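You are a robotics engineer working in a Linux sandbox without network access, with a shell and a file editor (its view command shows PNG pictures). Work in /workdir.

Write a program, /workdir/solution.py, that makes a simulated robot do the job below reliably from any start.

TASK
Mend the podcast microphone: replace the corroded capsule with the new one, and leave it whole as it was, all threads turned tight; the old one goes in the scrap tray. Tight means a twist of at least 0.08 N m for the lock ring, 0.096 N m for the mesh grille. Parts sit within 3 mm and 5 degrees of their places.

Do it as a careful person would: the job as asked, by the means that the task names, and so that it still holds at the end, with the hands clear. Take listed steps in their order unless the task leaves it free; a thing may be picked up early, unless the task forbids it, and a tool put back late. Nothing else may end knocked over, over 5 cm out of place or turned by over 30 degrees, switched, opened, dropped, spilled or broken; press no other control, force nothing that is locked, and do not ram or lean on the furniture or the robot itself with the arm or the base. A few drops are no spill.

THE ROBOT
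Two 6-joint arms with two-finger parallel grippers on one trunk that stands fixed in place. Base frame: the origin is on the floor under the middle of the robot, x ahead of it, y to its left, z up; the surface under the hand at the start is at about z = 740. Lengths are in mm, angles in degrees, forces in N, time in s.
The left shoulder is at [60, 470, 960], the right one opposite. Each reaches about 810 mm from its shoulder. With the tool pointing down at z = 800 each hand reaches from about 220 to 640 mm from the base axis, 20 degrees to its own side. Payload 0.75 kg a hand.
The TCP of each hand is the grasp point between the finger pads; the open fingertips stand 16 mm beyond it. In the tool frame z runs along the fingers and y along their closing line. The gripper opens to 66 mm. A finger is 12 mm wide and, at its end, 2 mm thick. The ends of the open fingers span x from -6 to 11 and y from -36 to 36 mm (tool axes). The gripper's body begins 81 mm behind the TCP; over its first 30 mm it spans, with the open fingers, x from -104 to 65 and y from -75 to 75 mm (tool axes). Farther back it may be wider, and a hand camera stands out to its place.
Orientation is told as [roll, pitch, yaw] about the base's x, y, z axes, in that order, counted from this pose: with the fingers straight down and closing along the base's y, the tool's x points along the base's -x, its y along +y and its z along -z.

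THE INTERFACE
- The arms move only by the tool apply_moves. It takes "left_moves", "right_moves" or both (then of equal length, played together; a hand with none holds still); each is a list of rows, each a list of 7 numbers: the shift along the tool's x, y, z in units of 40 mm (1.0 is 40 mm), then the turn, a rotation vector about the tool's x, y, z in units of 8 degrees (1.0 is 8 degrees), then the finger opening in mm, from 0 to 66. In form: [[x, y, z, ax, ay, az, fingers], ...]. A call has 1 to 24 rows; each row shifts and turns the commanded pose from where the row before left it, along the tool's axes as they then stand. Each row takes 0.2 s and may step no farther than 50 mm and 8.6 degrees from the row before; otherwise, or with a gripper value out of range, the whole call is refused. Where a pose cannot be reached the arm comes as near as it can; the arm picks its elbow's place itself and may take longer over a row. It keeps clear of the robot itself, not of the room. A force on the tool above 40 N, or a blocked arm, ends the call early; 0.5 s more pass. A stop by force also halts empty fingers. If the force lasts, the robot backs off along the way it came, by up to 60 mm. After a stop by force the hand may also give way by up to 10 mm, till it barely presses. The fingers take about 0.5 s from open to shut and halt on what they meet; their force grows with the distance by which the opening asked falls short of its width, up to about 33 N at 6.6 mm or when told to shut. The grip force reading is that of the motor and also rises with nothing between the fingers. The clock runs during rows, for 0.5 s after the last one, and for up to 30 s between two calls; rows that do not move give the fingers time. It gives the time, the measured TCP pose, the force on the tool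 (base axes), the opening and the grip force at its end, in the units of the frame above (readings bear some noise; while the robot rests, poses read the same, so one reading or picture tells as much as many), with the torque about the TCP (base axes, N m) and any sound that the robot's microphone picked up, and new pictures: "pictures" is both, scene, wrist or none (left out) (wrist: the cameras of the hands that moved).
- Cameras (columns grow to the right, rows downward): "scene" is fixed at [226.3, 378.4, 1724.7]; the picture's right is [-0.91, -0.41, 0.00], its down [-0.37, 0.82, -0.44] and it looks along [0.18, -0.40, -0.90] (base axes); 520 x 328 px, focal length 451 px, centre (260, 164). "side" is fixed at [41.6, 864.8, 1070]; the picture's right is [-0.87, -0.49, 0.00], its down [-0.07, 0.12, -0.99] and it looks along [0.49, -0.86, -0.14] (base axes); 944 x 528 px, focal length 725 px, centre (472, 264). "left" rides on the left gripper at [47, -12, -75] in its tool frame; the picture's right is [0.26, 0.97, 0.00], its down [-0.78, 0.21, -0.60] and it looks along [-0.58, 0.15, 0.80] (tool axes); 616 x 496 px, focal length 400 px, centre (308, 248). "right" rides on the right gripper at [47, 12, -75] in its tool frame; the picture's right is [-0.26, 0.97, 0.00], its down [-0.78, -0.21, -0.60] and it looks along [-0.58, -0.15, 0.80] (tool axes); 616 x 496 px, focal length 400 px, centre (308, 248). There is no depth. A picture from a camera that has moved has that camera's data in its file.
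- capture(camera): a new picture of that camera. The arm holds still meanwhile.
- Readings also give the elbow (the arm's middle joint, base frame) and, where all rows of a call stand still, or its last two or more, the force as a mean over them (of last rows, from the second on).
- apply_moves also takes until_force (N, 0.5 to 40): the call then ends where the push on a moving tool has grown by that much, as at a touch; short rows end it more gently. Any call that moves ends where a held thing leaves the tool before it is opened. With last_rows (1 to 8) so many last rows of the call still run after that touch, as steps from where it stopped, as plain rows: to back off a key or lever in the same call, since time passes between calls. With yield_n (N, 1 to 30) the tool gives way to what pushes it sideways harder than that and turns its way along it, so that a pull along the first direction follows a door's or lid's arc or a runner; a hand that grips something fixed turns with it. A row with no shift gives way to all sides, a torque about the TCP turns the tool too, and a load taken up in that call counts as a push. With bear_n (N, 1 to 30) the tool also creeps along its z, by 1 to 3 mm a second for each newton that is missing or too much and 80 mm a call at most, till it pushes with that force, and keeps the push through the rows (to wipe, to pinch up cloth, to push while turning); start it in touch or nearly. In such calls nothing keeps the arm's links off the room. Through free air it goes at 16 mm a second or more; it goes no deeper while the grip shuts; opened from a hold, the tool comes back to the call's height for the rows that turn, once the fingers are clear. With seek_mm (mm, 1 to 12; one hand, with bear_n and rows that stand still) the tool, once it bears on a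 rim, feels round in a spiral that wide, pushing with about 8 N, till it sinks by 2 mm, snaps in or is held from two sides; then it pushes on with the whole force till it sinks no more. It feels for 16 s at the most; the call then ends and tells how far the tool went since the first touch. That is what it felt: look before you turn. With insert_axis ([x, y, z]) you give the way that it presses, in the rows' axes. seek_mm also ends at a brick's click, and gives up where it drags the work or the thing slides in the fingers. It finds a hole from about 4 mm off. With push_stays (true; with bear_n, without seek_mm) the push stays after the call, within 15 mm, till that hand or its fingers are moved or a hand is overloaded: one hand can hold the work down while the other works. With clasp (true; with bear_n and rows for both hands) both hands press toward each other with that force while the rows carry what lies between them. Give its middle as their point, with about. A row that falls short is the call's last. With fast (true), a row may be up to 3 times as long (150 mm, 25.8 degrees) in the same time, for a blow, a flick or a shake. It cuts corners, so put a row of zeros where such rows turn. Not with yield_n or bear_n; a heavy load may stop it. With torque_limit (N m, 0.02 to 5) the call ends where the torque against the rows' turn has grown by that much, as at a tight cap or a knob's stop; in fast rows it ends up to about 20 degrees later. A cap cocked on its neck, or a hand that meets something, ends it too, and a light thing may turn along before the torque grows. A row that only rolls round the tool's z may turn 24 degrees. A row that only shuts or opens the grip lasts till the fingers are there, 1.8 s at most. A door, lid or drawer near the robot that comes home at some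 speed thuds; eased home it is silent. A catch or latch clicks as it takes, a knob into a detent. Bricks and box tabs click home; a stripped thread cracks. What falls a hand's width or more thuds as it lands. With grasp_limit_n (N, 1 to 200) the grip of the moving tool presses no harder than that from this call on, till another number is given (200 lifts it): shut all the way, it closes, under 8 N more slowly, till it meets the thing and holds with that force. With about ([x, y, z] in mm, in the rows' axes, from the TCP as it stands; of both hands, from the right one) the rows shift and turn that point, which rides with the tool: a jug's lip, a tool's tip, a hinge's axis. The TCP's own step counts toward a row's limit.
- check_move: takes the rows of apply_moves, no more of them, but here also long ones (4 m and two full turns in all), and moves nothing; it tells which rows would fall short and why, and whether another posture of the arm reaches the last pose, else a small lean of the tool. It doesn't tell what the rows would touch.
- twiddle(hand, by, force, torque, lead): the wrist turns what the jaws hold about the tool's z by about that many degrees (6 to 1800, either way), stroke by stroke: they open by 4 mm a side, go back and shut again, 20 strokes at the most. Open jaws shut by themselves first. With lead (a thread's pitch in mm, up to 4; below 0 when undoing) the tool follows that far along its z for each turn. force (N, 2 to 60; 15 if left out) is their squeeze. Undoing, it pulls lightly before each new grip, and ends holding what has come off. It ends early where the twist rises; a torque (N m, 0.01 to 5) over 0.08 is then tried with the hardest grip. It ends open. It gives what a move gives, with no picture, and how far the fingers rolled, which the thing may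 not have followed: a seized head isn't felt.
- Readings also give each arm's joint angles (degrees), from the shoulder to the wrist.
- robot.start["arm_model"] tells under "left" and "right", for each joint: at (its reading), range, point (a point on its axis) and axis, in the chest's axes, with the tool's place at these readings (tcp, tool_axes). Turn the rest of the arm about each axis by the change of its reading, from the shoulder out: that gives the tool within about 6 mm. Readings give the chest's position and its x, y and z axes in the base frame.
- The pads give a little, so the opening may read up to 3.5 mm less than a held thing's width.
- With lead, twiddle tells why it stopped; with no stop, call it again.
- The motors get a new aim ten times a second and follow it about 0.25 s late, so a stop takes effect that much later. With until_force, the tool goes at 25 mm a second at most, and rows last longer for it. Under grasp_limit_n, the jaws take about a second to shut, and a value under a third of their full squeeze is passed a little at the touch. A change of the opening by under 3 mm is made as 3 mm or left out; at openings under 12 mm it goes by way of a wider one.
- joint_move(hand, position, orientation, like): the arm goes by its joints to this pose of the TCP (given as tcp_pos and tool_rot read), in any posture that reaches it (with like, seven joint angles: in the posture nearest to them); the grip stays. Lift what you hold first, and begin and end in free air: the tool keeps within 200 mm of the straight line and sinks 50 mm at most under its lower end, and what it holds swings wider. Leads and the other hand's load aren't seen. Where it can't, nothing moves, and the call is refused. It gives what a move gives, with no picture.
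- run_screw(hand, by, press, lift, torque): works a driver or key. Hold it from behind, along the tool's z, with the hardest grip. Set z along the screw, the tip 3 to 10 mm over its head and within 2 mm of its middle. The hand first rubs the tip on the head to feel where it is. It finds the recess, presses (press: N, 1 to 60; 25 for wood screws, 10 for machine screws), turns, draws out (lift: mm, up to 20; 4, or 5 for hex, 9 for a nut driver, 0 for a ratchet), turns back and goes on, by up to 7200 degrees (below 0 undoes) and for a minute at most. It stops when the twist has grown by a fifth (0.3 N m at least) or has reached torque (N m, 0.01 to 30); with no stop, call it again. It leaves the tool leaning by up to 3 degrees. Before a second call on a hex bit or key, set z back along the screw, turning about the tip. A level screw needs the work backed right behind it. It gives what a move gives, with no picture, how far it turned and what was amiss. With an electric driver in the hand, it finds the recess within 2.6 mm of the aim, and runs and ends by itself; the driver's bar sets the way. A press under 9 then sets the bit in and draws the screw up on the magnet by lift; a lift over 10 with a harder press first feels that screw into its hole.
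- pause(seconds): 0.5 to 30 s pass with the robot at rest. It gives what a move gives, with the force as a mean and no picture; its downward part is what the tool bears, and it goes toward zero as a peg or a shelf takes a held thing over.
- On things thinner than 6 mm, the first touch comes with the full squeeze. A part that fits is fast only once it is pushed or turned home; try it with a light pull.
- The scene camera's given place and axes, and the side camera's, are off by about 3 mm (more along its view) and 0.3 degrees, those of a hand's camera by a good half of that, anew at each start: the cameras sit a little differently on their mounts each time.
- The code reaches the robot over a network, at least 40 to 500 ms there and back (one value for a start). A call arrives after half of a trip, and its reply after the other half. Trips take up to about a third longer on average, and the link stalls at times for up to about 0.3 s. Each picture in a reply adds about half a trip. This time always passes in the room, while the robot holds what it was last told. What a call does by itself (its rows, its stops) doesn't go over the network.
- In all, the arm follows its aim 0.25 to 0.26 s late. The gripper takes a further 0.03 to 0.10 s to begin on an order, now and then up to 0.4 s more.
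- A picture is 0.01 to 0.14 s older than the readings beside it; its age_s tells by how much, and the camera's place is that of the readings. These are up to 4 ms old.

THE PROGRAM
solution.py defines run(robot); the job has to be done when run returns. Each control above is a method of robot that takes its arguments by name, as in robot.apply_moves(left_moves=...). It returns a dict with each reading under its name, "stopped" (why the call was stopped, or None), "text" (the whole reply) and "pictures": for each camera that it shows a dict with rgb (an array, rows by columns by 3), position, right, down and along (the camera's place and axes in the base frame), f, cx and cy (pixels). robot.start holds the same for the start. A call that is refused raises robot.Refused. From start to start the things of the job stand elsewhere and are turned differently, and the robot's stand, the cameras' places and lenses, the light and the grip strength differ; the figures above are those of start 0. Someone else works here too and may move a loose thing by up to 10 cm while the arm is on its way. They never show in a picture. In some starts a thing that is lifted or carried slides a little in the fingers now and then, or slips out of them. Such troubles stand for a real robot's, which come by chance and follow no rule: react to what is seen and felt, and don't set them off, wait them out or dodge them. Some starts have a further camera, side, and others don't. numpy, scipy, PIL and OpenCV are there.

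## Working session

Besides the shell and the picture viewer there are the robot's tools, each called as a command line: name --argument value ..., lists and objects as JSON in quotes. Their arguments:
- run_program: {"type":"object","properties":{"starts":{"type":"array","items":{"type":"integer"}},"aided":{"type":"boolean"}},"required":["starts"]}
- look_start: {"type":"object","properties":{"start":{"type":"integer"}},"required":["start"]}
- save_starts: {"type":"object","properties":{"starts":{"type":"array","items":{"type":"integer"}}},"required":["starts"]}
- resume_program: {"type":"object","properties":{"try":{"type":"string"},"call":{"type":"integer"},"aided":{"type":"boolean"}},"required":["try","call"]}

Start 0 reads:
time: 0.0
left_tcp_pos: [299.0, 190.8, 1093.2]
left_tool_rot: [1.0, 0.7, -0.1]
left_contact_force: [0.2, 0.9, 1.5]
left_wrist_torque: [-0.03, 0.02, -0.02]
left_gripper_width: 66.0
left_grip_force: 0.1
left_joint angles: [49.5, 2.8, 0.0, 80.3, 0.0, 98.1, 49.3]
left_elbow: [108.1, 414.1, 1256.9]
right_tcp_pos: [340.4, -90.7, 1011.4]
right_tool_rot: [-1.0, 0.7, 0.3]
right_contact_force: [-0.2, -1.0, 0.1]
right_wrist_torque: [-0.05, 0.0, 0.03]
right_gripper_width: 66.0
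right_grip_force: 0.1
right_joint angles: [53.5, 23.9, 0.0, 66.0, 0.0, 91.4, 53.2]
right_elbow: [165.2, -329.1, 1209.9]
chest position: [0.0, -0.1, 959.9]
chest axes: [[1.0, 0.0004, 0.0], [-0.0004, 1.0, 0.0], [0.0, 0.0, 1.0]]
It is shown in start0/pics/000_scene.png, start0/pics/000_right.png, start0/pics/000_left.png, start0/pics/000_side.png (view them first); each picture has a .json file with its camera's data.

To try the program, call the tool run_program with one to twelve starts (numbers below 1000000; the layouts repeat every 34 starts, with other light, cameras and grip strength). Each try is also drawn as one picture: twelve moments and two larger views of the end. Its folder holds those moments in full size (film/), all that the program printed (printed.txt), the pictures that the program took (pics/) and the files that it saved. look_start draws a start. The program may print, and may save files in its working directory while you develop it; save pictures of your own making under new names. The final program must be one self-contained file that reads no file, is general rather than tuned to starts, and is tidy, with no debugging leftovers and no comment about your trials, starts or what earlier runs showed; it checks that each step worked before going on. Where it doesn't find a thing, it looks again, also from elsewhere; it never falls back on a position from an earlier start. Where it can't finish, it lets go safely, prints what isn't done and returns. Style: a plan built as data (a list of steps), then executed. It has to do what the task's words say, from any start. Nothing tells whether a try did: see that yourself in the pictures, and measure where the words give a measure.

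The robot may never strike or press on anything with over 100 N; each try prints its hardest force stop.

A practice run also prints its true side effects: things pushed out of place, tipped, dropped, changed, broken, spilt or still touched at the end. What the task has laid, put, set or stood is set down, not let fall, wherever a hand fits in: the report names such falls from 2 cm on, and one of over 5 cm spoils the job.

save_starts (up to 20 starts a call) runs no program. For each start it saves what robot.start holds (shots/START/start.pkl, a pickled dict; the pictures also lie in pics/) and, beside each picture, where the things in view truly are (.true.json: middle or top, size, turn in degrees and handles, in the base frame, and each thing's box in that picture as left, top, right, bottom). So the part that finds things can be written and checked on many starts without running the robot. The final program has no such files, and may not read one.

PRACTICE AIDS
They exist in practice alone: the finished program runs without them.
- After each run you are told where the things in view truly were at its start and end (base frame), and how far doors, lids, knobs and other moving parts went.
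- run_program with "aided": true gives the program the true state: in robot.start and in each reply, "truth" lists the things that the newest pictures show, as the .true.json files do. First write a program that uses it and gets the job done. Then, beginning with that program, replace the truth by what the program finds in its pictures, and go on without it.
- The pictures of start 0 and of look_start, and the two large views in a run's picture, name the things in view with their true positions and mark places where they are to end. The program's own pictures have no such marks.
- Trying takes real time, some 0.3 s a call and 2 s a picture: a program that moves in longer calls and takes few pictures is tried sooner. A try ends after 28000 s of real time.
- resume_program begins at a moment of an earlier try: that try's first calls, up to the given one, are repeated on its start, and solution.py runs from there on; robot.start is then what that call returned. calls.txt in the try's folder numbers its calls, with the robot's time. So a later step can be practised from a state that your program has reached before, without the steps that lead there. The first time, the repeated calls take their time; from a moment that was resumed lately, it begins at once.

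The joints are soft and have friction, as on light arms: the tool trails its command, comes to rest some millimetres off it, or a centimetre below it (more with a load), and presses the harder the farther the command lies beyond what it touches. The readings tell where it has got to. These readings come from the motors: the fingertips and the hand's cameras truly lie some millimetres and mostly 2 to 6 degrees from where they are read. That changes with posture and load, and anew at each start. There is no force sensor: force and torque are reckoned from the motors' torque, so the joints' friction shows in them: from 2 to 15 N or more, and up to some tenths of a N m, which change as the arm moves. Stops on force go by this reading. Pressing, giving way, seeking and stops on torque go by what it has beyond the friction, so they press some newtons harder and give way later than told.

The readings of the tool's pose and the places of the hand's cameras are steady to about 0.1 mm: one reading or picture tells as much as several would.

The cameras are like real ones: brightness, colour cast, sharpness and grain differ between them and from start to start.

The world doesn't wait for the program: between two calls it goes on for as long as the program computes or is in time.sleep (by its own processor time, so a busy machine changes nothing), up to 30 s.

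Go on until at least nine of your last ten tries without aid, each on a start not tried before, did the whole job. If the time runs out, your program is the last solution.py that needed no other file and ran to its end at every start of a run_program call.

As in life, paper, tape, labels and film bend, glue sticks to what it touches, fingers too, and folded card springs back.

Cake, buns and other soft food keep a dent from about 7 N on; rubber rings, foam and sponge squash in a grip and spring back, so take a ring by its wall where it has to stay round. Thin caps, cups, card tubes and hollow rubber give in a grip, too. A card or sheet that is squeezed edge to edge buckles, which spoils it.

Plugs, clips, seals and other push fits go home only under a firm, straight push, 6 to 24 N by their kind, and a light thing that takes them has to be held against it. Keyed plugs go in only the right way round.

```bash
cd /workdir; ls -laR . | head -50; cat start0/pics/*.json; nproc; free -g; python3 -V
```

```text
.:
total 16
drwxr-xr-x  4 agent agent 4096 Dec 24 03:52 .
drwxr-xr-x 22 root  root  4096 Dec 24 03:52 ..
drwxr-xr-x  2 agent agent 4096 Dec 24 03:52 pics
drwxr-xr-x  3 agent agent 4096 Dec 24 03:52 start0

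./pics:
total 8
drwxr-xr-x 2 agent agent 4096 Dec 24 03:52 .
drwxr-xr-x 4 agent agent 4096 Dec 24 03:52 ..

./start0:
total 12
drwxr-xr-x 3 agent agent 4096 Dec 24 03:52 .
drwxr-xr-x 4 agent agent 4096 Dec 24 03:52 ..
drwxr-xr-x 2 agent agent 4096 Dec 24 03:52 pics

./start0/pics:
total 1504
drwxr-xr-x 2 agent agent   4096 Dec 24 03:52 .
drwxr-xr-x 3 agent agent   4096 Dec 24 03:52 ..
-rw-r--r-- 1 agent agent    194 Jan  1  1970 000_left.json
-rw-r--r-- 1 agent agent 353173 Jan  1  1970 000_left.png
-rw-r--r-- 1 agent agent    198 Jan  1  1970 000_right.json
-rw-r--r-- 1 agent agent 328031 Jan  1  1970 000_right.png
-rw-r--r-- 1 agent agent    194 Jan  1  1970 000_scene.json
-rw-r--r-- 1 agent agent 243454 Jan  1  1970 000_scene.png
-rw-r--r-- 1 agent agent    195 Jan  1  1970 000_side.json
-rw-r--r-- 1 agent agent 580271 Jan  1  1970 000_side.png
{"position": [252.7, 178.1, 1168.6], "right": [-0.255, 0.9667, 0.0191], "down": [0.7832, 0.195, 0.5905], "along": [0.5671, 0.1654, -0.8069], "f": 399.9, "cx": 308.0, "cy": 248.0, "age_s": 0.044}{"position": [293.3, -77.7, 1088.2], "right": [0.2494, 0.9682, -0.0194], "down": [0.7841, -0.1901, 0.5908], "along": [0.5683, -0.1626, -0.8066], "f": 399.9, "cx": 308.0, "cy": 248.0, "age_s": 0.019}{"position": [226.3, 378.4, 1724.7], "right": [-0.9113, -0.4118, 0.0], "down": [-0.3706, 0.8202, -0.4358], "along": [0.1795, -0.3971, -0.9], "f": 450.6, "cx": 260.0, "cy": 164.0, "age_s": 0.034}{"position": [41.6, 864.8, 1070.0], "right": [-0.869, -0.4949, 0.0], "down": [-0.0675, 0.1185, -0.9907], "along": [0.4902, -0.8608, -0.1364], "f": 725.3, "cx": 472.0, "cy": 264.0, "age_s": 0.041}2
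               total        used        free      shared  buff/cache   available
Mem:               3           0           3           0           0           3
Swap:              0           0           0
Python 3.13.15
```

View /workdir/start0/pics/000_scene.png

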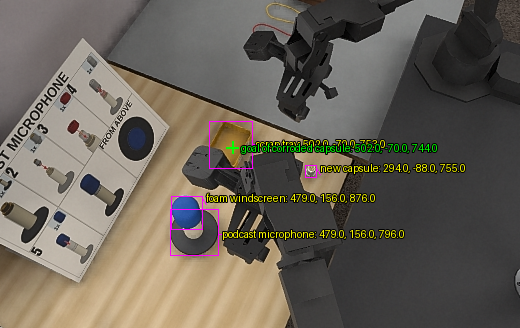

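View /workdir/start0/pics/000_right.png

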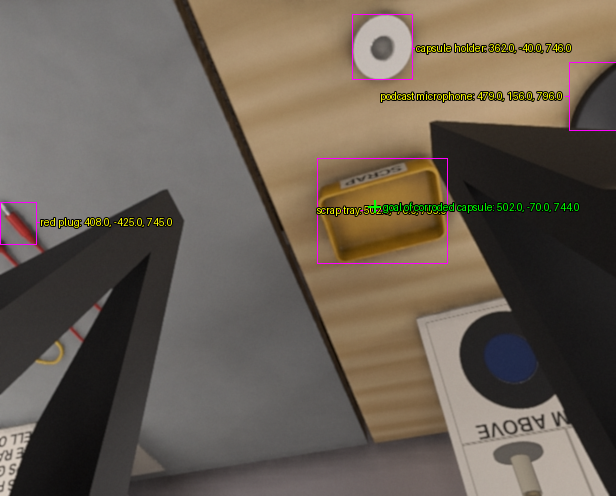

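View /workdir/start0/pics/000_left.png

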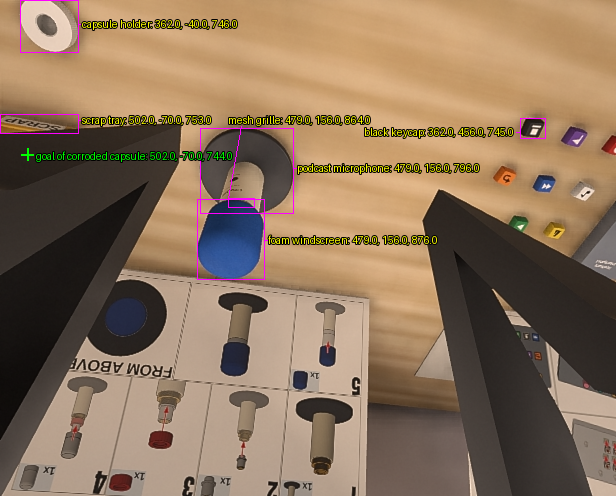

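View /workdir/start0/pics/000_side.png

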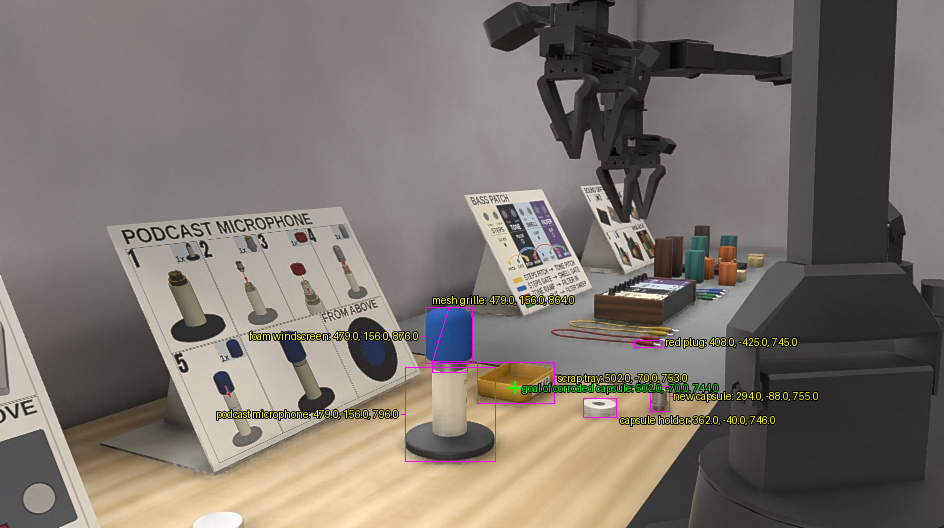

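save_starts --starts '[0,1,2,3,4,5,6,7,8,9,10,11,12,13,14,15,16]'

```text
shots/0: start.pkl, pics/000_scene.true.json, pics/000_right.true.json, pics/000_left.true.json, pics/000_side.true.json
shots/1: start.pkl, pics/000_scene.true.json, pics/000_right.true.json, pics/000_left.true.json, pics/000_side.true.json
shots/2: start.pkl, pics/000_scene.true.json, pics/000_right.true.json, pics/000_left.true.json, pics/000_side.true.json
shots/3: start.pkl, pics/000_scene.true.json, pics/000_right.true.json, pics/000_left.true.json, pics/000_side.true.json
shots/4: start.pkl, pics/000_scene.true.json, pics/000_right.true.json, pics/000_left.true.json, pics/000_side.true.json
shots/5: start.pkl, pics/000_scene.true.json, pics/000_right.true.json, pics/000_left.true.json, pics/000_side.true.json
shots/6: start.pkl, pics/000_scene.true.json, pics/000_right.true.json, pics/000_left.true.json, pics/000_side.true.json
shots/7: start.pkl, pics/000_scene.true.json, pics/000_right.true.json, pics/000_left.true.json, pics/000_side.true.json
shots/8: start.pkl, pics/000_scene.true.json, pics/000_right.true.json, pics/000_left.true.json, pics/000_side.true.json
shots/9: start.pkl, pics/000_scene.true.json, pics/000_right.true.json, pics/000_left.true.json, pics/000_side.true.json
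shots/10: start.pkl, pics/000_scene.true.json, pics/000_right.true.json, pics/000_left.true.json, pics/000_side.true.json
shots/11: start.pkl, pics/000_scene.true.json, pics/000_right.true.json, pics/000_left.true.json, pics/000_side.true.json
shots/12: start.pkl, pics/000_scene.true.json, pics/000_right.true.json, pics/000_left.true.json, pics/000_side.true.json
shots/13: start.pkl, pics/000_scene.true.json, pics/000_right.true.json, pics/000_left.true.json, pics/000_side.true.json
shots/14: start.pkl, pics/000_scene.true.json, pics/000_right.true.json, pics/000_left.true.json, pics/000_side.true.json
shots/15: start.pkl, pics/000_scene.true.json, pics/000_right.true.json, pics/000_left.true.json, pics/000_side.true.json
shots/16: start.pkl, pics/000_scene.true.json, pics/000_right.true.json, pics/000_left.true.json, pics/000_side.true.json
```

```bash
cd /workdir; ls -R shots | head -40; cat shots/0/pics/*.true.json
```

```text
shots:
0
1
10
11
12
13
14
15
16
2
3
4
5
6
7
8
9

shots/0:
pics
start.pkl

shots/0/pics:
000_left.json
000_left.png
000_left.true.json
000_right.json
000_right.png
000_right.true.json
000_scene.json
000_scene.png
000_scene.true.json
000_side.json
000_side.png
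000_side.true.json

shots/1:
pics
start.pkl
{"time_s": 0.0, "things": [{"name": "podcast microphone", "centre": [479.0, 156.0, 796.0], "size": [108.0, 108.0, 113.0], "yaw": -60.0, "tilt": 0, "foot_top_z": [740.0, 853.0], "box": [200, 128, 293, 213]}, {"name": "new capsule", "centre": [294.0, -88.0, 755.0], "size": [25.0, 25.0, 31.0], "yaw": -145.0, "tilt": 0, "foot_top_z": [740.0, 771.0]}, {"name": "foam windscreen", "centre": [479.0, 156.0, 876.0], "size": [55.0, 55.0, 58.0], "yaw": -60.0, "tilt": 0, "foot_top_z": [847.0, 905.0], "box": [197, 199, 264, 279]}, {"name": "mesh grille", "centre": [479.0, 156.0, 864.0], "size": [41.0, 41.0, 58.0], "yaw": -60.0, "tilt": 0, "foot_top_z": [835.0, 893.0], "box": [228, 198, 254, 207]}, {"name": "scrap tray", "top": [502.0, -70.0, 744.0], "size": [104.0, 74.0], "yaw": -90.0}, {"name": "capsule holder", "centre": [362.0, -40.0, 746.0], "size": [44.0, 44.0, 12.0], "yaw": 90.0, "tilt": 0, "foot_top_z": [740.0, 752.0], "box": [20, 0, 78, 52]}, {"name": "scrap tray", "centre": [502.0, -70.0, 753.0], "size": [110.0, 80.0, 26.0], "yaw": -90.0, "tilt": 0, "foot_top_z": [740.0, 766.0], "box": [0, 114, 78, 133]}, {"name": "red plug", "centre": [408.0, -425.0, 745.0], "size": [10.0, 10.0, 50.0], "yaw": 90.0, "tilt": 90, "foot_top_z": [740.0, 750.0]}, {"name": "black keycap", "centre": [362.0, 456.0, 745.0], "size": [18.0, 18.0, 11.0], "yaw": -84.0, "tilt": 0, "foot_top_z": [740.0, 751.0], "box": [520, 118, 545, 138]}]}{"time_s": 0.0, "things": [{"name": "podcast microphone", "centre": [479.0, 156.0, 796.0], "size": [108.0, 108.0, 113.0], "yaw": -60.0, "tilt": 0, "foot_top_z": [740.0, 853.0], "box": [569, 62, 616, 130]}, {"name": "new capsule", "centre": [294.0, -88.0, 755.0], "size": [25.0, 25.0, 31.0], "yaw": -145.0, "tilt": 0, "foot_top_z":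 [740.0, 771.0]}, {"name": "foam windscreen", "centre": [479.0, 156.0, 876.0], "size": [55.0, 55.0, 58.0], "yaw": -60.0, "tilt": 0, "foot_top_z": [847.0, 905.0]}, {"name": "mesh grille", "centre": [479.0, 156.0, 864.0], "size": [41.0, 41.0, 58.0], "yaw": -60.0, "tilt": 0, "foot_top_z": [835.0, 893.0]}, {"name": "scrap tray", "top": [502.0, -70.0, 744.0], "size": [104.0, 74.0], "yaw": -90.0}, {"name": "capsule holder", "centre": [362.0, -40.0, 746.0], "size": [44.0, 44.0, 12.0], "yaw": 90.0, "tilt": 0, "foot_top_z": [740.0, 752.0], "box": [352, 14, 412, 79]}, {"name": "scrap tray", "centre": [502.0, -70.0, 753.0], "size": [110.0, 80.0, 26.0], "yaw": -90.0, "tilt": 0, "foot_top_z": [740.0, 766.0], "box": [317, 158, 447, 263]}, {"name": "red plug", "centre": [408.0, -425.0, 745.0], "size": [10.0, 10.0, 50.0], "yaw": 90.0, "tilt": 90, "foot_top_z": [740.0, 750.0], "box": [0, 202, 36, 244]}, {"name": "black keycap", "centre": [362.0, 456.0, 745.0], "size": [18.0, 18.0, 11.0], "yaw": -84.0, "tilt": 0, "foot_top_z": [740.0, 751.0]}]}{"time_s": 0.0, "things": [{"name": "podcast microphone", "centre": [479.0, 156.0, 796.0], "size": [108.0, 108.0, 113.0], "yaw": -60.0, "tilt": 0, "foot_top_z": [740.0, 853.0], "box": [170, 209, 218, 255]}, {"name": "new capsule", "centre": [294.0, -88.0, 755.0], "size": [25.0, 25.0, 31.0], "yaw": -145.0, "tilt": 0, "foot_top_z": [740.0, 771.0], "box": [305, 165, 316, 177]}, {"name": "foam windscreen", "centre": [479.0, 156.0, 876.0], "size": [55.0, 55.0, 58.0], "yaw": -60.0, "tilt": 0, "foot_top_z": [847.0, 905.0], "box": [171, 196, 202, 229]}, {"name": "mesh grille", "centre": [479.0, 156.0, 864.0], "size": [41.0, 41.0, 58.0], "yaw": -60.0, "tilt": 0, "foot_top_z": [835.0, 893.0]}, {"name": "scrap tray", "top": [502.0, -70.0, 744.0], "size": [104.0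, 74.0], "yaw": -90.0}, {"name": "capsule holder", "centre": [362.0, -40.0, 746.0], "size": [44.0, 44.0, 12.0], "yaw": 90.0, "tilt": 0, "foot_top_z": [740.0, 752.0]}, {"name": "scrap tray", "centre": [502.0, -70.0, 753.0], "size": [110.0, 80.0, 26.0], "yaw": -90.0, "tilt": 0, "foot_top_z": [740.0, 766.0], "box": [209, 121, 252, 168]}, {"name": "red plug", "centre": [408.0, -425.0, 745.0], "size": [10.0, 10.0, 50.0], "yaw": 90.0, "tilt": 90, "foot_top_z": [740.0, 750.0]}, {"name": "black keycap", "centre": [362.0, 456.0, 745.0], "size": [18.0, 18.0, 11.0], "yaw": -84.0, "tilt": 0, "foot_top_z": [740.0, 751.0]}]}{"time_s": 0.0, "things": [{"name": "podcast microphone", "centre": [479.0, 156.0, 796.0], "size": [108.0, 108.0, 113.0], "yaw": -60.0, "tilt": 0, "foot_top_z": [740.0, 853.0], "box": [405, 367, 495, 461]}, {"name": "new capsule", "centre": [294.0, -88.0, 755.0], "size": [25.0, 25.0, 31.0], "yaw": -145.0, "tilt": 0, "foot_top_z": [740.0, 771.0], "box": [650, 386, 669, 411]}, {"name": "foam windscreen", "centre": [479.0, 156.0, 876.0], "size": [55.0, 55.0, 58.0], "yaw": -60.0, "tilt": 0, "foot_top_z": [847.0, 905.0], "box": [425, 307, 472, 363]}, {"name": "mesh grille", "centre": [479.0, 156.0, 864.0], "size": [41.0, 41.0, 58.0], "yaw": -60.0, "tilt": 0, "foot_top_z": [835.0, 893.0], "box": [432, 361, 467, 372]}, {"name": "scrap tray", "top": [502.0, -70.0, 744.0], "size": [104.0, 74.0], "yaw": -90.0}, {"name": "capsule holder", "centre": [362.0, -40.0, 746.0], "size": [44.0, 44.0, 12.0], "yaw": 90.0, "tilt": 0, "foot_top_z": [740.0, 752.0], "box": [583, 398, 616, 417]}, {"name": "scrap tray", "centre": [502.0, -70.0, 753.0], "size": [110.0, 80.0, 26.0], "yaw": -90.0, "tilt": 0, "foot_top_z": [740.0, 766.0], "box": [477, 362, 554, 403]}, {"name": "red plug", "centre":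 [408.0, -425.0, 745.0], "size": [10.0, 10.0, 50.0], "yaw": 90.0, "tilt": 90, "foot_top_z": [740.0, 750.0], "box": [634, 340, 661, 347]}, {"name": "black keycap", "centre": [362.0, 456.0, 745.0], "size": [18.0, 18.0, 11.0], "yaw": -84.0, "tilt": 0, "foot_top_z": [740.0, 751.0]}]}
```

save_starts --starts '[17,18,19,20,21,22,23,24,25,26,27,28,29,30,31,32,33]'

```text
shots/17: start.pkl, pics/000_scene.true.json, pics/000_right.true.json, pics/000_left.true.json, pics/000_side.true.json
shots/18: start.pkl, pics/000_scene.true.json, pics/000_right.true.json, pics/000_left.true.json, pics/000_side.true.json
shots/19: start.pkl, pics/000_scene.true.json, pics/000_right.true.json, pics/000_left.true.json, pics/000_side.true.json
shots/20: start.pkl, pics/000_scene.true.json, pics/000_right.true.json, pics/000_left.true.json, pics/000_side.true.json
shots/21: start.pkl, pics/000_scene.true.json, pics/000_right.true.json, pics/000_left.true.json, pics/000_side.true.json
shots/22: start.pkl, pics/000_scene.true.json, pics/000_right.true.json, pics/000_left.true.json, pics/000_side.true.json
shots/23: start.pkl, pics/000_scene.true.json, pics/000_right.true.json, pics/000_left.true.json, pics/000_side.true.json
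shots/24: start.pkl, pics/000_scene.true.json, pics/000_right.true.json, pics/000_left.true.json, pics/000_side.true.json
shots/25: start.pkl, pics/000_scene.true.json, pics/000_right.true.json, pics/000_left.true.json, pics/000_side.true.json
shots/26: start.pkl, pics/000_scene.true.json, pics/000_right.true.json, pics/000_left.true.json, pics/000_side.true.json
shots/27: start.pkl, pics/000_scene.true.json, pics/000_right.true.json, pics/000_left.true.json, pics/000_side.true.json
shots/28: start.pkl, pics/000_scene.true.json, pics/000_right.true.json, pics/000_left.true.json, pics/000_side.true.json
shots/29: start.pkl, pics/000_scene.true.json, pics/000_right.true.json, pics/000_left.true.json, pics/000_side.true.json
shots/30: start.pkl, pics/000_scene.true.json, pics/000_right.true.json, pics/000_left.true.json, pics/000_side.true.json
shots/31: start.pkl, pics/000_scene.true.json, pics/000_right.true.json, pics/000_left.true.json, pics/000_side.true.json
shots/32: start.pkl, pics/000_scene.true.json, pics/000_right.true.json, pics/000_left.true.json, pics/000_side.true.json
shots/33: start.pkl, pics/000_scene.true.json, pics/000_right.true.json, pics/000_left.true.json, pics/000_side.true.json
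```

```bash
cd /workdir; cat > dump.py <<'E'
import pickle,json,glob,os,numpy as np
def show(d,ind=0):
    for k,v in d.items():
        if isinstance(v,dict): print(' '*ind+str(k)); show(v,ind+2)
        elif isinstance(v,np.ndarray): print(' '*ind+str(k),v.shape,v.dtype)
        else: print(' '*ind+str(k),repr(v))
show(pickle.load(open('shots/0/start.pkl','rb')))
for s in range(34):
    d=pickle.load(open(f'shots/{s}/start.pkl','rb'))
    t=json.load(open(f'shots/{s}/pics/000_scene.true.json'))
    print(s,list(d['pictures']),d['left_tcp_pos'],d['right_tcp_pos'],d['chest position'])
    for x in t['things']:
        print('    ',x['name'],x.get('centre',x.get('top')),x['size'],x['yaw'],x.get('tilt'),x.get('foot_top_z'))
E
python3 dump.py | head -200
```

```text
stopped None
text 'time: 0.0\nleft_tcp_pos: [299.0, 190.8, 1093.2]\nleft_tool_rot: [1.0, 0.7, -0.1]\nleft_contact_force: [0.2, 0.9, 1.5]\nleft_wrist_torque: [-0.03, 0.02, -0.02]\nleft_gripper_width: 66.0\nleft_grip_force: 0.1\nleft_joint angles: [49.5, 2.8, 0.0, 80.3, 0.0, 98.1, 49.3]\nleft_elbow: [108.1, 414.1, 1256.9]\nright_tcp_pos: [340.4, -90.7, 1011.4]\nright_tool_rot: [-1.0, 0.7, 0.3]\nright_contact_force: [-0.2, -1.0, 0.1]\nright_wrist_torque: [-0.05, 0.0, 0.03]\nright_gripper_width: 66.0\nright_grip_force: 0.1\nright_joint angles: [53.5, 23.9, 0.0, 66.0, 0.0, 91.4, 53.2]\nright_elbow: [165.2, -329.1, 1209.9]\nchest position: [0.0, -0.1, 959.9]\nchest axes: [[1.0, 0.0004, 0.0], [-0.0004, 1.0, 0.0], [0.0, 0.0, 1.0]]'
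time 0.0
left_tcp_pos [299.0, 190.8, 1093.2]
left_tool_rot [1.0, 0.7, -0.1]
left_contact_force [0.2, 0.9, 1.5]
left_wrist_torque [-0.03, 0.02, -0.02]
left_gripper_width 66.0
left_grip_force 0.1
left_joint angles [49.5, 2.8, 0.0, 80.3, 0.0, 98.1, 49.3]
left_elbow [108.1, 414.1, 1256.9]
right_tcp_pos [340.4, -90.7, 1011.4]
right_tool_rot [-1.0, 0.7, 0.3]
right_contact_force [-0.2, -1.0, 0.1]
right_wrist_torque [-0.05, 0.0, 0.03]
right_gripper_width 66.0
right_grip_force 0.1
right_joint angles [53.5, 23.9, 0.0, 66.0, 0.0, 91.4, 53.2]
right_elbow [165.2, -329.1, 1209.9]
chest position [0.0, -0.1, 959.9]
chest axes [[1.0, 0.0004, 0.0], [-0.0004, 1.0, 0.0], [0.0, 0.0, 1.0]]
pictures
  scene
    position (3,) float64
    right (3,) float64
    down (3,) float64
    along (3,) float64
    f 450.6
    cx 260.0
    cy 164.0
    age_s 0.034
    rgb (328, 520, 3) uint8
  right
    position (3,) float64
    right (3,) float64
    down (3,) float64
    along (3,) float64
    f 399.9
    cx 308.0
    cy 248.0
    age_s 0.019
    rgb (496, 616, 3) uint8
  left
    position (3,) float64
    right (3,) float64
    down (3,) float64
    along (3,) float64
    f 399.9
    cx 308.0
    cy 248.0
    age_s 0.044
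    rgb (496, 616, 3) uint8
  side
    position (3,) float64
    right (3,) float64
    down (3,) float64
    along (3,) float64
    f 725.3
    cx 472.0
    cy 264.0
    age_s 0.041
    rgb (528, 944, 3) uint8
arm_model
  left
    at [49.48, 2.79, 0.0, 80.32, -0.04, 98.12, 49.34]
    range [[-175.0, 175.0], [-104.0, 70.0], [0.0, 0.0], [2.0, 178.0], [-175.0, 175.0], [-105.0, 126.0], [-175.0, 175.0]]
    point [[60.0, 470.0, -48.0], [60.0, 470.0, 0.0], [60.0, 470.0, 0.0], [108.1, 413.7, 296.8], [237.1, 262.8, 320.8], [301.6, 187.3, 332.8], [300.2, 189.0, 228.0]]
    axis [[0.0, 0.0, -1.0], [0.7602, 0.6497, 0.0], [0.0, 0.0, 0.0], [0.7602, 0.6497, 0.0], [-0.645, 0.7547, -0.1201], [0.7601, 0.6498, 0.0007], [0.0133, -0.0167, 0.9998]]
    slides [False, False, False, False, False, False, False]
    tcp [299.0, 190.6, 133.1]
    tool_axes [[-0.9999, 0.0015, 0.0126], [0.0017, 0.9999, 0.0167], [-0.0125, 0.0167, -0.9998]]
  right
    at [53.54, 23.86, 0.0, 65.96, 0.02, 91.41, 53.18]
    range [[-175.0, 175.0], [-104.0, 70.0], [0.0, 0.0], [2.0, 178.0], [-175.0, 175.0], [-105.0, 126.0], [-175.0, 175.0]]
    point [[60.0, -470.0, -48.1], [60.0, -470.0, 0.0], [60.0, -470.0, 0.0], [164.5, -328.6, 250.3], [283.3, -167.8, 250.9], [342.8, -87.3, 251.2], [341.4, -89.1, 146.5]]
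    axis [[0.0, 0.0, 1.0], [-0.8043, 0.5943, 0.0], [0.0, 0.0, 0.0], [-0.8043, 0.5943, 0.0], [0.5943, 0.8043, 0.0031], [-0.8043, 0.5943, 0.0003], [-0.013, -0.0171, -0.9998]]
    slides [False, False, False, False, False, False, False]
    tcp [340.2, -90.7, 51.5]
    tool_axes [[-0.9999, -0.0054, 0.0123], [-0.0057, 0.9998, -0.0171], [-0.0122, -0.0171, -0.9998]]
0 ['scene', 'right', 'left', 'side'] [299.0, 190.8, 1093.2] [340.4, -90.7, 1011.4] [0.0, -0.1, 959.9]
     podcast microphone [479.0, 156.0, 796.0] [108.0, 108.0, 113.0] -60.0 0 [740.0, 853.0]
     new capsule [294.0, -88.0, 755.0] [25.0, 25.0, 31.0] -145.0 0 [740.0, 771.0]
     foam windscreen [479.0, 156.0, 876.0] [55.0, 55.0, 58.0] -60.0 0 [847.0, 905.0]
     mesh grille [479.0, 156.0, 864.0] [41.0, 41.0, 58.0] -60.0 0 [835.0, 893.0]
     scrap tray [502.0, -70.0, 744.0] [104.0, 74.0] -90.0 None None
     capsule holder [362.0, -40.0, 746.0] [44.0, 44.0, 12.0] 90.0 0 [740.0, 752.0]
     scrap tray [502.0, -70.0, 753.0] [110.0, 80.0, 26.0] -90.0 0 [740.0, 766.0]
     red plug [408.0, -425.0, 745.0] [10.0, 10.0, 50.0] 90.0 90 [740.0, 750.0]
     black keycap [362.0, 456.0, 745.0] [18.0, 18.0, 11.0] -84.0 0 [740.0, 751.0]
1 ['scene', 'right', 'left', 'side'] [360.8, 339.5, 1091.4] [350.6, -22.0, 1010.4] [0.1, 0.0, 959.9]
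     podcast microphone [441.0, 151.0, 796.0] [108.0, 108.0, 113.0] -79.0 0 [740.0, 853.0]
     new capsule [579.0, 116.0, 755.0] [25.0, 25.0, 31.0] 99.0 0 [740.0, 771.0]
     foam windscreen [441.0, 151.0, 876.0] [55.0, 55.0, 58.0] -79.0 0 [847.0, 905.0]
     mesh grille [441.0, 151.0, 864.0] [41.0, 41.0, 58.0] -79.0 0 [835.0, 893.0]
     scrap tray [523.0, -47.0, 744.0] [104.0, 74.0] -142.0 None None
     capsule holder [412.0, -40.0, 746.0] [44.0, 44.0, 12.0] 90.0 0 [740.0, 752.0]
     scrap tray [523.0, -47.0, 753.0] [110.0, 80.0, 26.0] -142.0 0 [740.0, 766.0]
     black keycap [412.0, 456.0, 745.0] [18.0, 18.0, 11.0] -84.0 0 [740.0, 751.0]
     orange keycap [472.0, 456.0, 745.0] [18.0, 18.0, 11.0] -99.0 0 [740.0, 751.0]
     purple keycap [412.0, 508.0, 745.0] [18.0, 18.0, 11.0] -92.0 0 [740.0, 751.0]
     blue keycap [472.0, 508.0, 745.0] [18.0, 18.0, 11.0] -84.0 0 [740.0, 751.0]
     red keycap [412.0, 560.0, 745.0] [18.0, 18.0, 11.0] -94.0 0 [740.0, 751.0]
     green keycap [532.0, 508.0, 745.0] [18.0, 18.0, 11.0] -90.0 0 [740.0, 751.0]
     white keycap [472.0, 560.0, 745.0] [18.0, 18.0, 11.0] -99.0 0 [740.0, 751.0]
     jog wheel [592.0, 450.0, 748.0] [44.0, 44.0, 16.0] 90.0 0 [740.0, 756.0]
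     yellow keycap [532.0, 560.0, 745.0] [18.0, 18.0, 11.0] -92.0 0 [740.0, 751.0]
2 ['scene', 'right', 'left', 'side'] [350.6, 228.0, 1041.1] [334.2, -112.4, 1012.4] [0.1, -0.1, 960.1]
     podcast microphone [495.0, 108.0, 796.0] [108.0, 108.0, 113.0] -62.0 0 [740.0, 853.0]
     new capsule [313.0, 88.0, 755.0] [25.0, 25.0, 31.0] 75.0 0 [740.0, 771.0]
     foam windscreen [495.0, 108.0, 876.0] [55.0, 55.0, 58.0] -62.0 0 [847.0, 905.0]
     mesh grille [495.0, 108.0, 864.0] [41.0, 41.0, 58.0] -62.0 0 [835.0, 893.0]
     scrap tray [502.0, -70.0, 744.0] [104.0, 74.0] -90.0 None None
     capsule holder [362.0, -40.0, 746.0] [44.0, 44.0, 12.0] 90.0 0 [740.0, 752.0]
     scrap tray [502.0, -70.0, 753.0] [110.0, 80.0, 26.0] -90.0 0 [740.0, 766.0]
     black keycap [362.0, 456.0, 745.0] [18.0, 18.0, 11.0] -84.0 0 [740.0, 751.0]
     orange keycap [422.0, 456.0, 745.0] [18.0, 18.0, 11.0] -99.0 0 [740.0, 751.0]
     purple keycap [362.0, 508.0, 745.0] [18.0, 18.0, 11.0] -92.0 0 [740.0, 751.0]
     blue keycap [422.0, 508.0, 745.0] [18.0, 18.0, 11.0] -84.0 0 [740.0, 751.0]
     jog wheel [542.0, 450.0, 748.0] [44.0, 44.0, 16.0] 90.0 0 [740.0, 756.0]
     red plug [408.0, -425.0, 745.0] [10.0, 10.0, 50.0] 90.0 90 [740.0, 750.0]
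     green keycap [482.0, 508.0, 745.0] [18.0, 18.0, 11.0] -90.0 0 [740.0, 751.0]
     leaflet [730.0, 148.0, 873.0] [420.0, 193.0, 265.0] -99.0 0 [740.0, 1005.0]
     red keycap [362.0, 560.0, 745.0] [18.0, 18.0, 11.0] -94.0 0 [740.0, 751.0]
3 ['scene', 'right', 'left', 'side'] [298.4, 191.1, 1101.8] [280.9, -65.0, 1047.2] [-0.0, 0.1, 960.0]
     podcast microphone [528.0, 119.0, 796.0] [108.0, 108.0, 113.0] -100.0 0 [740.0, 853.0]
     new capsule [292.0, -166.0, 755.0] [25.0, 25.0, 31.0] -122.0 0 [740.0, 771.0]
     foam windscreen [528.0, 119.0, 876.0] [55.0, 55.0, 58.0] -100.0 0 [847.0, 905.0]
     mesh grille [528.0, 119.0, 864.0] [41.0, 41.0, 58.0] -100.0 0 [835.0, 893.0]
     scrap tray [343.0, 6.0, 744.0] [104.0, 74.0] 100.0 None None
     capsule holder [362.0, -90.0, 746.0] [44.0, 44.0, 12.0] 90.0 0 [740.0, 752.0]
     scrap tray [343.0, 6.0, 753.0] [110.0, 80.0, 26.0] 100.0 0 [740.0, 766.0]
     black keycap [362.0, 406.0, 745.0] [18.0, 18.0, 11.0] -84.0 0 [740.0, 751.0]
     orange keycap [422.0, 406.0, 745.0] [18.0, 18.0, 11.0] -99.0 0 [740.0, 751.0]
4 ['scene', 'right', 'left', 'side'] [320.9, 148.7, 1044.0] [334.4, -112.1, 1012.3] [0.0, 0.2, 960.1]
     podcast microphone [436.0, 84.0, 796.0] [108.0, 108.0, 113.0] -51.0 0 [740.0, 853.0]
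     new capsule [292.0, -167.0, 755.0] [25.0, 25.0, 31.0] 125.0 0 [740.0, 771.0]
     foam windscreen [436.0, 84.0, 876.0] [55.0, 55.0, 58.0] -51.0 0 [847.0, 905.0]
     mesh grille [436.0, 84.0, 864.0] [41.0, 41.0, 58.0] -51.0 0 [835.0, 893.0]
     scrap tray [446.0, -71.0, 744.0] [104.0, 74.0] 79.0 None None
     capsule holder [362.0, -90.0, 746.0] [44.0, 44.0, 12.0] 90.0 0 [740.0, 752.0]
     scrap tray [446.0, -71.0, 753.0] [110.0, 80.0, 26.0] 79.0 0 [740.0, 766.0]
     black keycap [362.0, 406.0, 745.0] [18.0, 18.0, 11.0] -84.0 0 [740.0, 751.0]
     orange keycap [422.0, 406.0, 745.0] [18.0, 18.0, 11.0] -99.0 0 [740.0, 751.0]
     purple keycap [362.0, 458.0, 745.0] [18.0, 18.0, 11.0] -92.0 0 [740.0, 751.0]
     blue keycap [422.0, 458.0, 745.0] [18.0, 18.0, 11.0] -84.0 0 [740.0, 751.0]
     jog wheel [542.0, 400.0, 748.0] [44.0, 44.0, 16.0] 90.0 0 [740.0, 756.0]
5 ['scene', 'right', 'left', 'side'] [384.7, 252.8, 1063.9] [339.1, -94.5, 1033.9] [-0.2, 0.1, 960.0]
     podcast microphone [524.0, 120.0, 796.0] [108.0, 108.0, 113.0] -134.0 0 [740.0, 853.0]
     new capsule [299.0, -7.0, 755.0] [25.0, 25.0, 31.0] 160.0 0 [740.0, 771.0]
     foam windscreen [524.0, 120.0, 876.0] [55.0, 55.0, 58.0] -134.0 0 [847.0, 905.0]
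     mesh grille [524.0, 120.0, 864.0] [41.0, 41.0, 58.0] -134.0 0 [835.0, 893.0]
     scrap tray [491.0, -82.0, 744.0] [104.0, 74.0] -126.0 None None
     capsule holder [362.0, -90.0, 746.0] [44.0, 44.0, 12.0] 90.0 0 [740.0, 752.0]
     scrap tray [491.0, -82.0, 753.0] [110.0, 80.0, 26.0] -126.0 0 [740.0, 766.0]
     black keycap [362.0, 406.0, 745.0] [18.0, 18.0, 11.0] -84.0 0 [740.0, 751.0]
     orange keycap [422.0, 406.0, 745.0] [18.0, 18.0, 11.0] -99.0 0 [740.0, 751.0]
     purple keycap [362.0, 458.0, 745.0] [18.0, 18.0, 11.0] -92.0 0 [740.0, 751.0]
     blue keycap [422.0, 458.0, 745.0] [18.0, 18.0, 11.0] -84.0 0 [740.0, 751.0]
     jog wheel [542.0, 400.0, 748.0] [44.0, 44.0, 16.0] 90.0 0 [740.0, 756.0]
     green keycap [482.0, 458.0, 745.0] [18.0, 18.0, 11.0] -90.0 0 [740.0, 751.0]
     red keycap [362.0, 510.0, 745.0] [18.0, 18.0, 11.0] -94.0 0 [740.0, 751.0]
     white keycap [422.0, 510.0, 745.0] [18.0, 18.0, 11.0] -99.0 0 [740.0, 751.0]
     yellow keycap [482.0, 510.0, 745.0] [18.0, 18.0, 11.0] -92.0 0 [740.0, 751.0]
6 ['scene', 'right', 'left', 'side'] [324.9, 141.0, 1054.4] [317.0, -157.1, 1044.6] [0.1, 0.2, 960.0]
     podcast microphone [322.0, 33.0, 796.0] [108.0, 108.0, 113.0] -113.0 0 [740.0, 853.0]
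     new capsule [450.0, -19.0, 755.0] [25.0, 25.0, 31.0] 128.0 0 [740.0, 771.0]
     foam windscreen [322.0, 33.0, 876.0] [55.0, 55.0, 58.0] -113.0 0 [847.0, 905.0]
     mesh grille [322.0, 33.0, 864.0] [41.0, 41.0, 58.0] -113.0 0 [835.0, 893.0]
     scrap tray [462.0, -134.0, 744.0] [104.0, 74.0] 121.0 None None
     capsule holder [362.0, -140.0, 746.0] [44.0, 44.0, 12.0] 90.0 0 [740.0, 752.0]
     scrap tray [462.0, -134.0, 753.0] [110.0, 80.0, 26.0] 121.0 0 [740.0, 766.0]
     black keycap [362.0, 356.0, 745.0] [18.0, 18.0, 11.0] -84.0 0 [740.0, 751.0]
     orange keycap [422.0, 356.0, 745.0] [18.0, 18.0, 11.0] -99.0 0 [740.0, 751.0]
     leaflet [651.0, 43.0, 873.0] [420.0, 193.0, 265.0] -87.0 0 [740.0, 1005.0]
     purple keycap [362.0, 408.0, 745.0] [18.0, 18.0, 11.0] -92.0 0 [740.0, 751.0]
     blue keycap [422.0, 408.0, 745.0] [18.0, 18.0, 11.0] -84.0 0 [740.0, 751.0]
     jog wheel [542.0, 350.0, 748.0] [44.0, 44.0, 16.0] 90.0 0 [740.0, 756.0]
     green keycap [482.0, 408.0, 745.0] [18.0, 18.0, 11.0] -90.0 0 [740.0, 751.0]
7 ['scene', 'right', 'left', 'side'] [346.1, 235.2, 1075.1] [281.5, -60.2, 1045.4] [-0.0, 0.1, 959.9]
     podcast microphone [369.0, 96.0, 796.0] [108.0, 108.0, 113.0] -101.0 0 [740.0, 853.0]
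     new capsule [387.0, -48.0, 755.0] [25.0, 25.0, 31.0] -75.0 0 [740.0, 771.0]
     foam windscreen [369.0, 96.0, 876.0] [55.0, 55.0, 58.0] -101.0 0 [847.0, 905.0]
     mesh grille [369.0, 96.0, 864.0] [41.0, 41.0, 58.0] -101.0 0 [835.0, 893.0]
     scrap tray [402.0, -170.0, 744.0] [104.0, 74.0] -90.0 None None
     capsule holder [262.0, -140.0, 746.0] [44.0, 44.0, 12.0] 90.0 0 [740.0, 752.0]
     scrap tray [402.0, -170.0, 753.0] [110.0, 80.0, 26.0] -90.0 0 [740.0, 766.0]
     orange keycap [322.0, 356.0, 745.0] [18.0, 18.0, 11.0] -99.0 0 [740.0, 751.0]
     jog wheel [442.0, 350.0, 748.0] [44.0, 44.0, 16.0] 90.0 0 [740.0, 756.0]
     black keycap [262.0, 356.0, 745.0] [18.0, 18.0, 11.0] -84.0 0 [740.0, 751.0]
     blue keycap [322.0, 408.0, 745.0] [18.0, 18.0, 11.0] -84.0 0 [740.0, 751.0]
     green keycap [382.0, 408.0, 745.0] [18.0, 18.0, 11.0] -90.0 0 [740.0, 751.0]
     leaflet [606.0, 105.0, 873.0] [420.0, 193.0, 265.0] -93.0 0 [740.0, 1005.0]
     purple keycap [262.0, 408.0, 745.0] [18.0, 18.0, 11.0] -92.0 0 [740.0, 751.0]
     white keycap [322.0, 460.0, 745.0] [18.0, 18.0, 11.0] -99.0 0 [740.0, 751.0]
     yellow keycap [382.0, 460.0, 745.0] [18.0, 18.0, 11.0] -92.0 0 [740.0, 751.0]
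8 ['scene', 'right', 'left', 'side'] [336.7, 107.5, 1012.1] [316.4, -158.6, 1072.9] [0.1, 0.0, 960.0]
     podcast microphone [316.0, -9.0, 796.0] [108.0, 108.0, 113.0] -71.0 0 [740.0, 853.0]
     new capsule [492.0, 29.0, 755.0] [25.0, 25.0, 31.0] -50.0 0 [740.0, 771.0]
     foam windscreen [316.0, -9.0, 876.0] [55.0, 55.0, 58.0] -71.0 0 [847.0, 905.0]
     mesh grille [316.0, -9.0, 864.0] [41.0, 41.0, 58.0] -71.0 0 [835.0, 893.0]Traceback (most recent call last):
  File "/workdir/dump.py", line 13, in <module>
    print('    ',x['name'],x.get('centre',x.get('top')),x['size'],x['yaw'],x.get('tilt'),x.get('foot_top_z'))
    ~~~~~^^^^^^^^^^^^^^^^^^^^^^^^^^^^^^^^^^^^^^^^^^^^^^^^^^^^^^^^^^^^^^^^^^^^^^^^^^^^^^^^^^^^^^^^^^^^^^^^^^^^
BrokenPipeError: [Errno 32] Broken pipe
```

```bash
cd /workdir; cat > dump.py <<'E'
import pickle,json,glob,os,numpy as np
from PIL import Image
for s in range(34):
    d=pickle.load(open(f'shots/{s}/start.pkl','rb'))
    t=json.load(open(f'shots/{s}/pics/000_scene.true.json'))
    T={}
    for x in t['things']:
        if 'centre' in x: T[x['name']]=x
    def g(n): 
        if n not in T: return 'None'
        return '(%4d,%4d,%4d)'%(T[n]['centre'][0],T[n]['centre'][1],T[n]['yaw'])
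    sc=d['pictures']['scene']
    print('%2d'%s,'mic',g('podcast microphone'),'cap',g('new capsule'),'tray',g('scrap tray'),'hold',g('capsule holder'),'leaf',g('leaflet'),T['podcast microphone']['foot_top_z'],sc['position'],sc['f'],sc['rgb'].shape[:2],d['pictures']['left']['f'],d['pictures']['left']['rgb'].shape[:2],'side' in d['pictures'], d['chest position'])
for k,rng in enumerate([range(0,12),range(12,24),range(24,34)]):
    W=Image.new('RGB',(3*640,4*400))
    for i,s in enumerate(rng):
        d=pickle.load(open(f'shots/{s}/start.pkl','rb'))
        im=Image.fromarray(d['pictures']['scene']['rgb']); im.thumbnail((640,400))
        W.paste(im,(i%3*640,i//3*400))
    W.save(f'sheet{k}.png')
E
python3 dump.py
```

```text
 0 mic ( 479, 156, -60) cap ( 294, -88,-145) tray ( 502, -70, -90) hold ( 362, -40,  90) leaf None [740.0, 853.0] [ 226.3  378.4 1724.7] 450.6 (328, 520) 399.9 (496, 616) True [0.0, -0.1, 959.9]
 1 mic ( 441, 151, -79) cap ( 579, 116,  99) tray ( 523, -47,-142) hold ( 412, -40,  90) leaf None [740.0, 853.0] [ 261.6  251.3 1686.2] 400.9 (328, 520) 399.9 (496, 616) True [0.1, 0.0, 959.9]
 2 mic ( 495, 108, -62) cap ( 313,  88,  75) tray ( 502, -70, -90) hold ( 362, -40,  90) leaf ( 730, 148, -99) [740.0, 853.0] [ 416.2   57.7 1784.1] 363.1 (328, 520) 399.9 (496, 616) True [0.1, -0.1, 960.1]
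 3 mic ( 528, 119,-100) cap ( 292,-166,-122) tray ( 343,   6, 100) hold ( 362, -90,  90) leaf None [740.0, 853.0] [ -83.3  188.4 2037.7] 450.6 (328, 520) 399.9 (496, 616) True [-0.0, 0.1, 960.0]
 4 mic ( 436,  84, -51) cap ( 292,-167, 125) tray ( 446, -71,  79) hold ( 362, -90,  90) leaf None [740.0, 853.0] [ 150.9   75.9 1769. ] 394.9 (328, 520) 399.9 (496, 616) True [0.0, 0.2, 960.1]
 5 mic ( 524, 120,-134) cap ( 299,  -7, 160) tray ( 491, -82,-126) hold ( 362, -90,  90) leaf None [740.0, 853.0] [ 167.9 -161.3 1719.2] 370.8 (328, 520) 399.9 (496, 616) True [-0.2, 0.1, 960.0]
 6 mic ( 322,  33,-113) cap ( 450, -19, 128) tray ( 462,-134, 121) hold ( 362,-140,  90) leaf ( 651,  43, -87) [740.0, 853.0] [ 126.8  169.  1687. ] 447.6 (328, 520) 399.9 (496, 616) True [0.1, 0.2, 960.0]
 7 mic ( 369,  96,-101) cap ( 387, -48, -75) tray ( 402,-170, -90) hold ( 262,-140,  90) leaf ( 606, 105, -93) [740.0, 853.0] [  56.1  130.5 1685.2] 450.6 (328, 520) 399.9 (496, 616) True [-0.0, 0.1, 959.9]
 8 mic ( 316,  -9, -71) cap ( 492,  29, -50) tray ( 481, -72,  72) hold ( 362,-140,  90) leaf ( 706,  88, -84) [740.0, 853.0] [ 240.8  -89.2 1724.9] 342.4 (328, 520) 399.9 (496, 616) True [0.1, 0.0, 960.0]
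 9 mic ( 435, 195, -53) cap ( 453,  57,  41) tray ( 552, -20, -90) hold ( 412,  10,  90) leaf None [740.0, 853.0] [ 112.1  268.1 1679.1] 450.6 (328, 520) 399.9 (496, 616) True [-0.1, -0.0, 960.0]
10 mic ( 458,  79, -16) cap ( 295,-168,  24) tray ( 478,-144,  71) hold ( 362,-140,  90) leaf None [740.0, 853.0] [ 155.6   -4.8 1743.8] 399.7 (328, 520) 399.9 (496, 616) True [-0.1, -0.0, 960.0]
11 mic ( 414,  79,-106) cap ( 618,  89,-174) tray ( 552, -70, -90) hold ( 412, -40,  90) leaf None [740.0, 853.0] [ 270.7  101.  1758.7] 329.2 (328, 520) 399.9 (496, 616) True [0.1, -0.2, 960.1]
12 mic ( 401,  90,-122) cap ( 361,-161,  68) tray ( 457,-106, 177) hold ( 362, -90,  90) leaf ( 713, 111, -81) [740.0, 853.0] [ 160.5   33.2 1706.5] 429.7 (328, 520) 399.9 (496, 616) True [-0.1, 0.1, 960.2]
13 mic ( 432,  87,-143) cap ( 420, -92, -38) tray ( 502, -70, -90) hold ( 362, -40,  90) leaf None [740.0, 853.0] [  34.9  105.2 1986.6] 450.6 (328, 520) 399.9 (496, 616) True [0.0, 0.1, 959.9]
14 mic ( 453, 207, -91) cap ( 343, 126,   4) tray ( 552,  30, -90) hold ( 412,  60,  90) leaf None [740.0, 853.0] [ 209.8  237.  1738.5] 347.4 (328, 520) 399.9 (496, 616) True [0.1, -0.0, 960.0]
15 mic ( 352,  32,-142) cap ( 394, -81,  22) tray ( 529, -51,  46) hold ( 362,-140,  90) leaf None [740.0, 853.0] [ 197.9  -28.7 1738.3] 351.1 (328, 520) 399.9 (496, 616) True [-0.0, -0.1, 959.9]
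16 mic ( 477,  94,-130) cap ( 362,  72,  24) tray ( 502, -70, -90) hold ( 362, -40,  90) leaf None [740.0, 853.0] [  87.5 -157.4 2024.5] 450.6 (328, 520) 399.9 (496, 616) True [0.1, -0.0, 960.1]
17 mic ( 504,  89,-107) cap ( 346,  68,  27) tray ( 486, -65,   0) hold ( 362, -90,  90) leaf None [740.0, 853.0] [ 163.5   43.7 1707.9] 359.9 (328, 520) 399.9 (496, 616) True [-0.1, 0.1, 960.1]
18 mic ( 394,  92,-121) cap ( 280,-195,  55) tray ( 514, -85, -48) hold ( 362,-140,  90) leaf None [740.0, 853.0] [  -6.1 -228.7 2057.4] 450.6 (328, 520) 399.9 (496, 616) True [0.0, 0.0, 959.9]
19 mic ( 519, 141,-140) cap ( 397,  31,-179) tray ( 497, -62, -91) hold ( 412, -90,  90) leaf None [740.0, 853.0] [ 298.   109.4 1758.9] 332.2 (328, 520) 399.9 (496, 616) True [0.1, 0.0, 959.8]
20 mic ( 353,  63,-104) cap ( 321, -61, -46) tray ( 542,  43, -32) hold ( 412, -90,  90) leaf None [740.0, 853.0] [ 215.   253.  1721.3] 450.6 (328, 520) 399.9 (496, 616) True [-0.0, 0.1, 959.8]
21 mic ( 483, 104, -33) cap ( 382,-184, -69) tray ( 556, -63, 146) hold ( 412, -90,  90) leaf None [740.0, 853.0] [ 245.8  176.9 1746.9] 450.6 (328, 520) 399.9 (496, 616) True [0.1, -0.1, 960.0]
22 mic ( 375,  72, -56) cap ( 497,  65, 149) tray ( 502,-120, -90) hold ( 362, -90,  90) leaf None [740.0, 853.0] [ 211.3  119.  1727.6] 362.2 (328, 520) 399.9 (496, 616) True [0.2, 0.1, 960.0]
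23 mic ( 389,  91,-124) cap ( 405,-126, -72) tray ( 502, -70, -90) hold ( 362, -40,  90) leaf ( 731,  78, -90) [740.0, 853.0] [ 200.3  100.1 1710.9] 394.4 (328, 520) 399.9 (496, 616) True [0.1, 0.1, 960.0]
24 mic ( 287,  60, -63) cap ( 357,-155, 151) tray ( 441,  12, -83) hold ( 262, -90,  90) leaf ( 609,  95, -93) [740.0, 853.0] [-134.3  264.9 1994.6] 450.6 (328, 520) 399.9 (496, 616) True [0.0, 0.0, 960.0]
25 mic ( 381,  76, -66) cap ( 505, 109, -30) tray ( 552, -70, -90) hold ( 412, -40,  90) leaf None [740.0, 853.0] [ 203.6  -41.7 1729.8] 390.6 (328, 520) 399.9 (496, 616) True [0.0, 0.1, 960.0]
26 mic ( 487, 195,-113) cap ( 330,  45, -31) tray ( 507,  48,  10) hold ( 412,  60,  90) leaf None [740.0, 853.0] [ 218.1  194.  1723.6] 404.9 (328, 520) 399.9 (496, 616) True [0.1, 0.1, 960.2]
27 mic ( 424, 225, -50) cap ( 529, 178,  85) tray ( 551,  44,-131) hold ( 412,  10,  90) leaf None [740.0, 853.0] [ 174.5  246.8 1690.3] 400.3 (328, 520) 399.9 (496, 616) True [-0.1, -0.1, 960.0]
28 mic ( 401, 138, -97) cap ( 281,-146,-102) tray ( 406, -82, 103) hold ( 312, -90,  90) leaf ( 661, 123,-103) [740.0, 853.0] [ 300.8 -154.8 1752.6] 450.6 (328, 520) 399.9 (496, 616) True [-0.1, -0.0, 960.0]
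29 mic ( 562, 211, -92) cap ( 403, -47, 121) tray ( 525,  21, 167) hold ( 412,  10,  90) leaf None [740.0, 853.0] [ 260.1  256.3 1698.2] 450.6 (328, 520) 399.9 (496, 616) True [-0.0, 0.1, 960.1]
30 mic ( 481,  92, -62) cap ( 327, -14, -88) tray ( 430,-188,  24) hold ( 412, -90,  90) leaf None [740.0, 853.0] [  98.3   71.4 1764.6] 391.4 (328, 520) 399.9 (496, 616) True [-0.1, -0.2, 960.1]
31 mic ( 491, 137, -97) cap ( 348, -54,  65) tray ( 552,-120, -90) hold ( 412, -90,  90) leaf None [740.0, 853.0] [ 200.7  192.5 1773.5] 405.0 (328, 520) 399.9 (496, 616) True [-0.1, -0.1, 960.1]
32 mic ( 394, -17, -89) cap ( 265, -56,-136) tray ( 452,-170, -90) hold ( 312,-140,  90) leaf ( 658,  83, -79) [740.0, 853.0] [  -9.3  164.2 2032.7] 450.6 (328, 520) 399.9 (496, 616) True [0.0, 0.0, 960.1]
33 mic ( 475, 145, -73) cap ( 606, 139,  74) tray ( 552, -20, -90) hold ( 412,  10,  90) leaf None [740.0, 853.0] [ 255.2  165.6 1732.4] 412.5 (328, 520) 399.9 (496, 616) True [-0.1, 0.1, 959.9]
```

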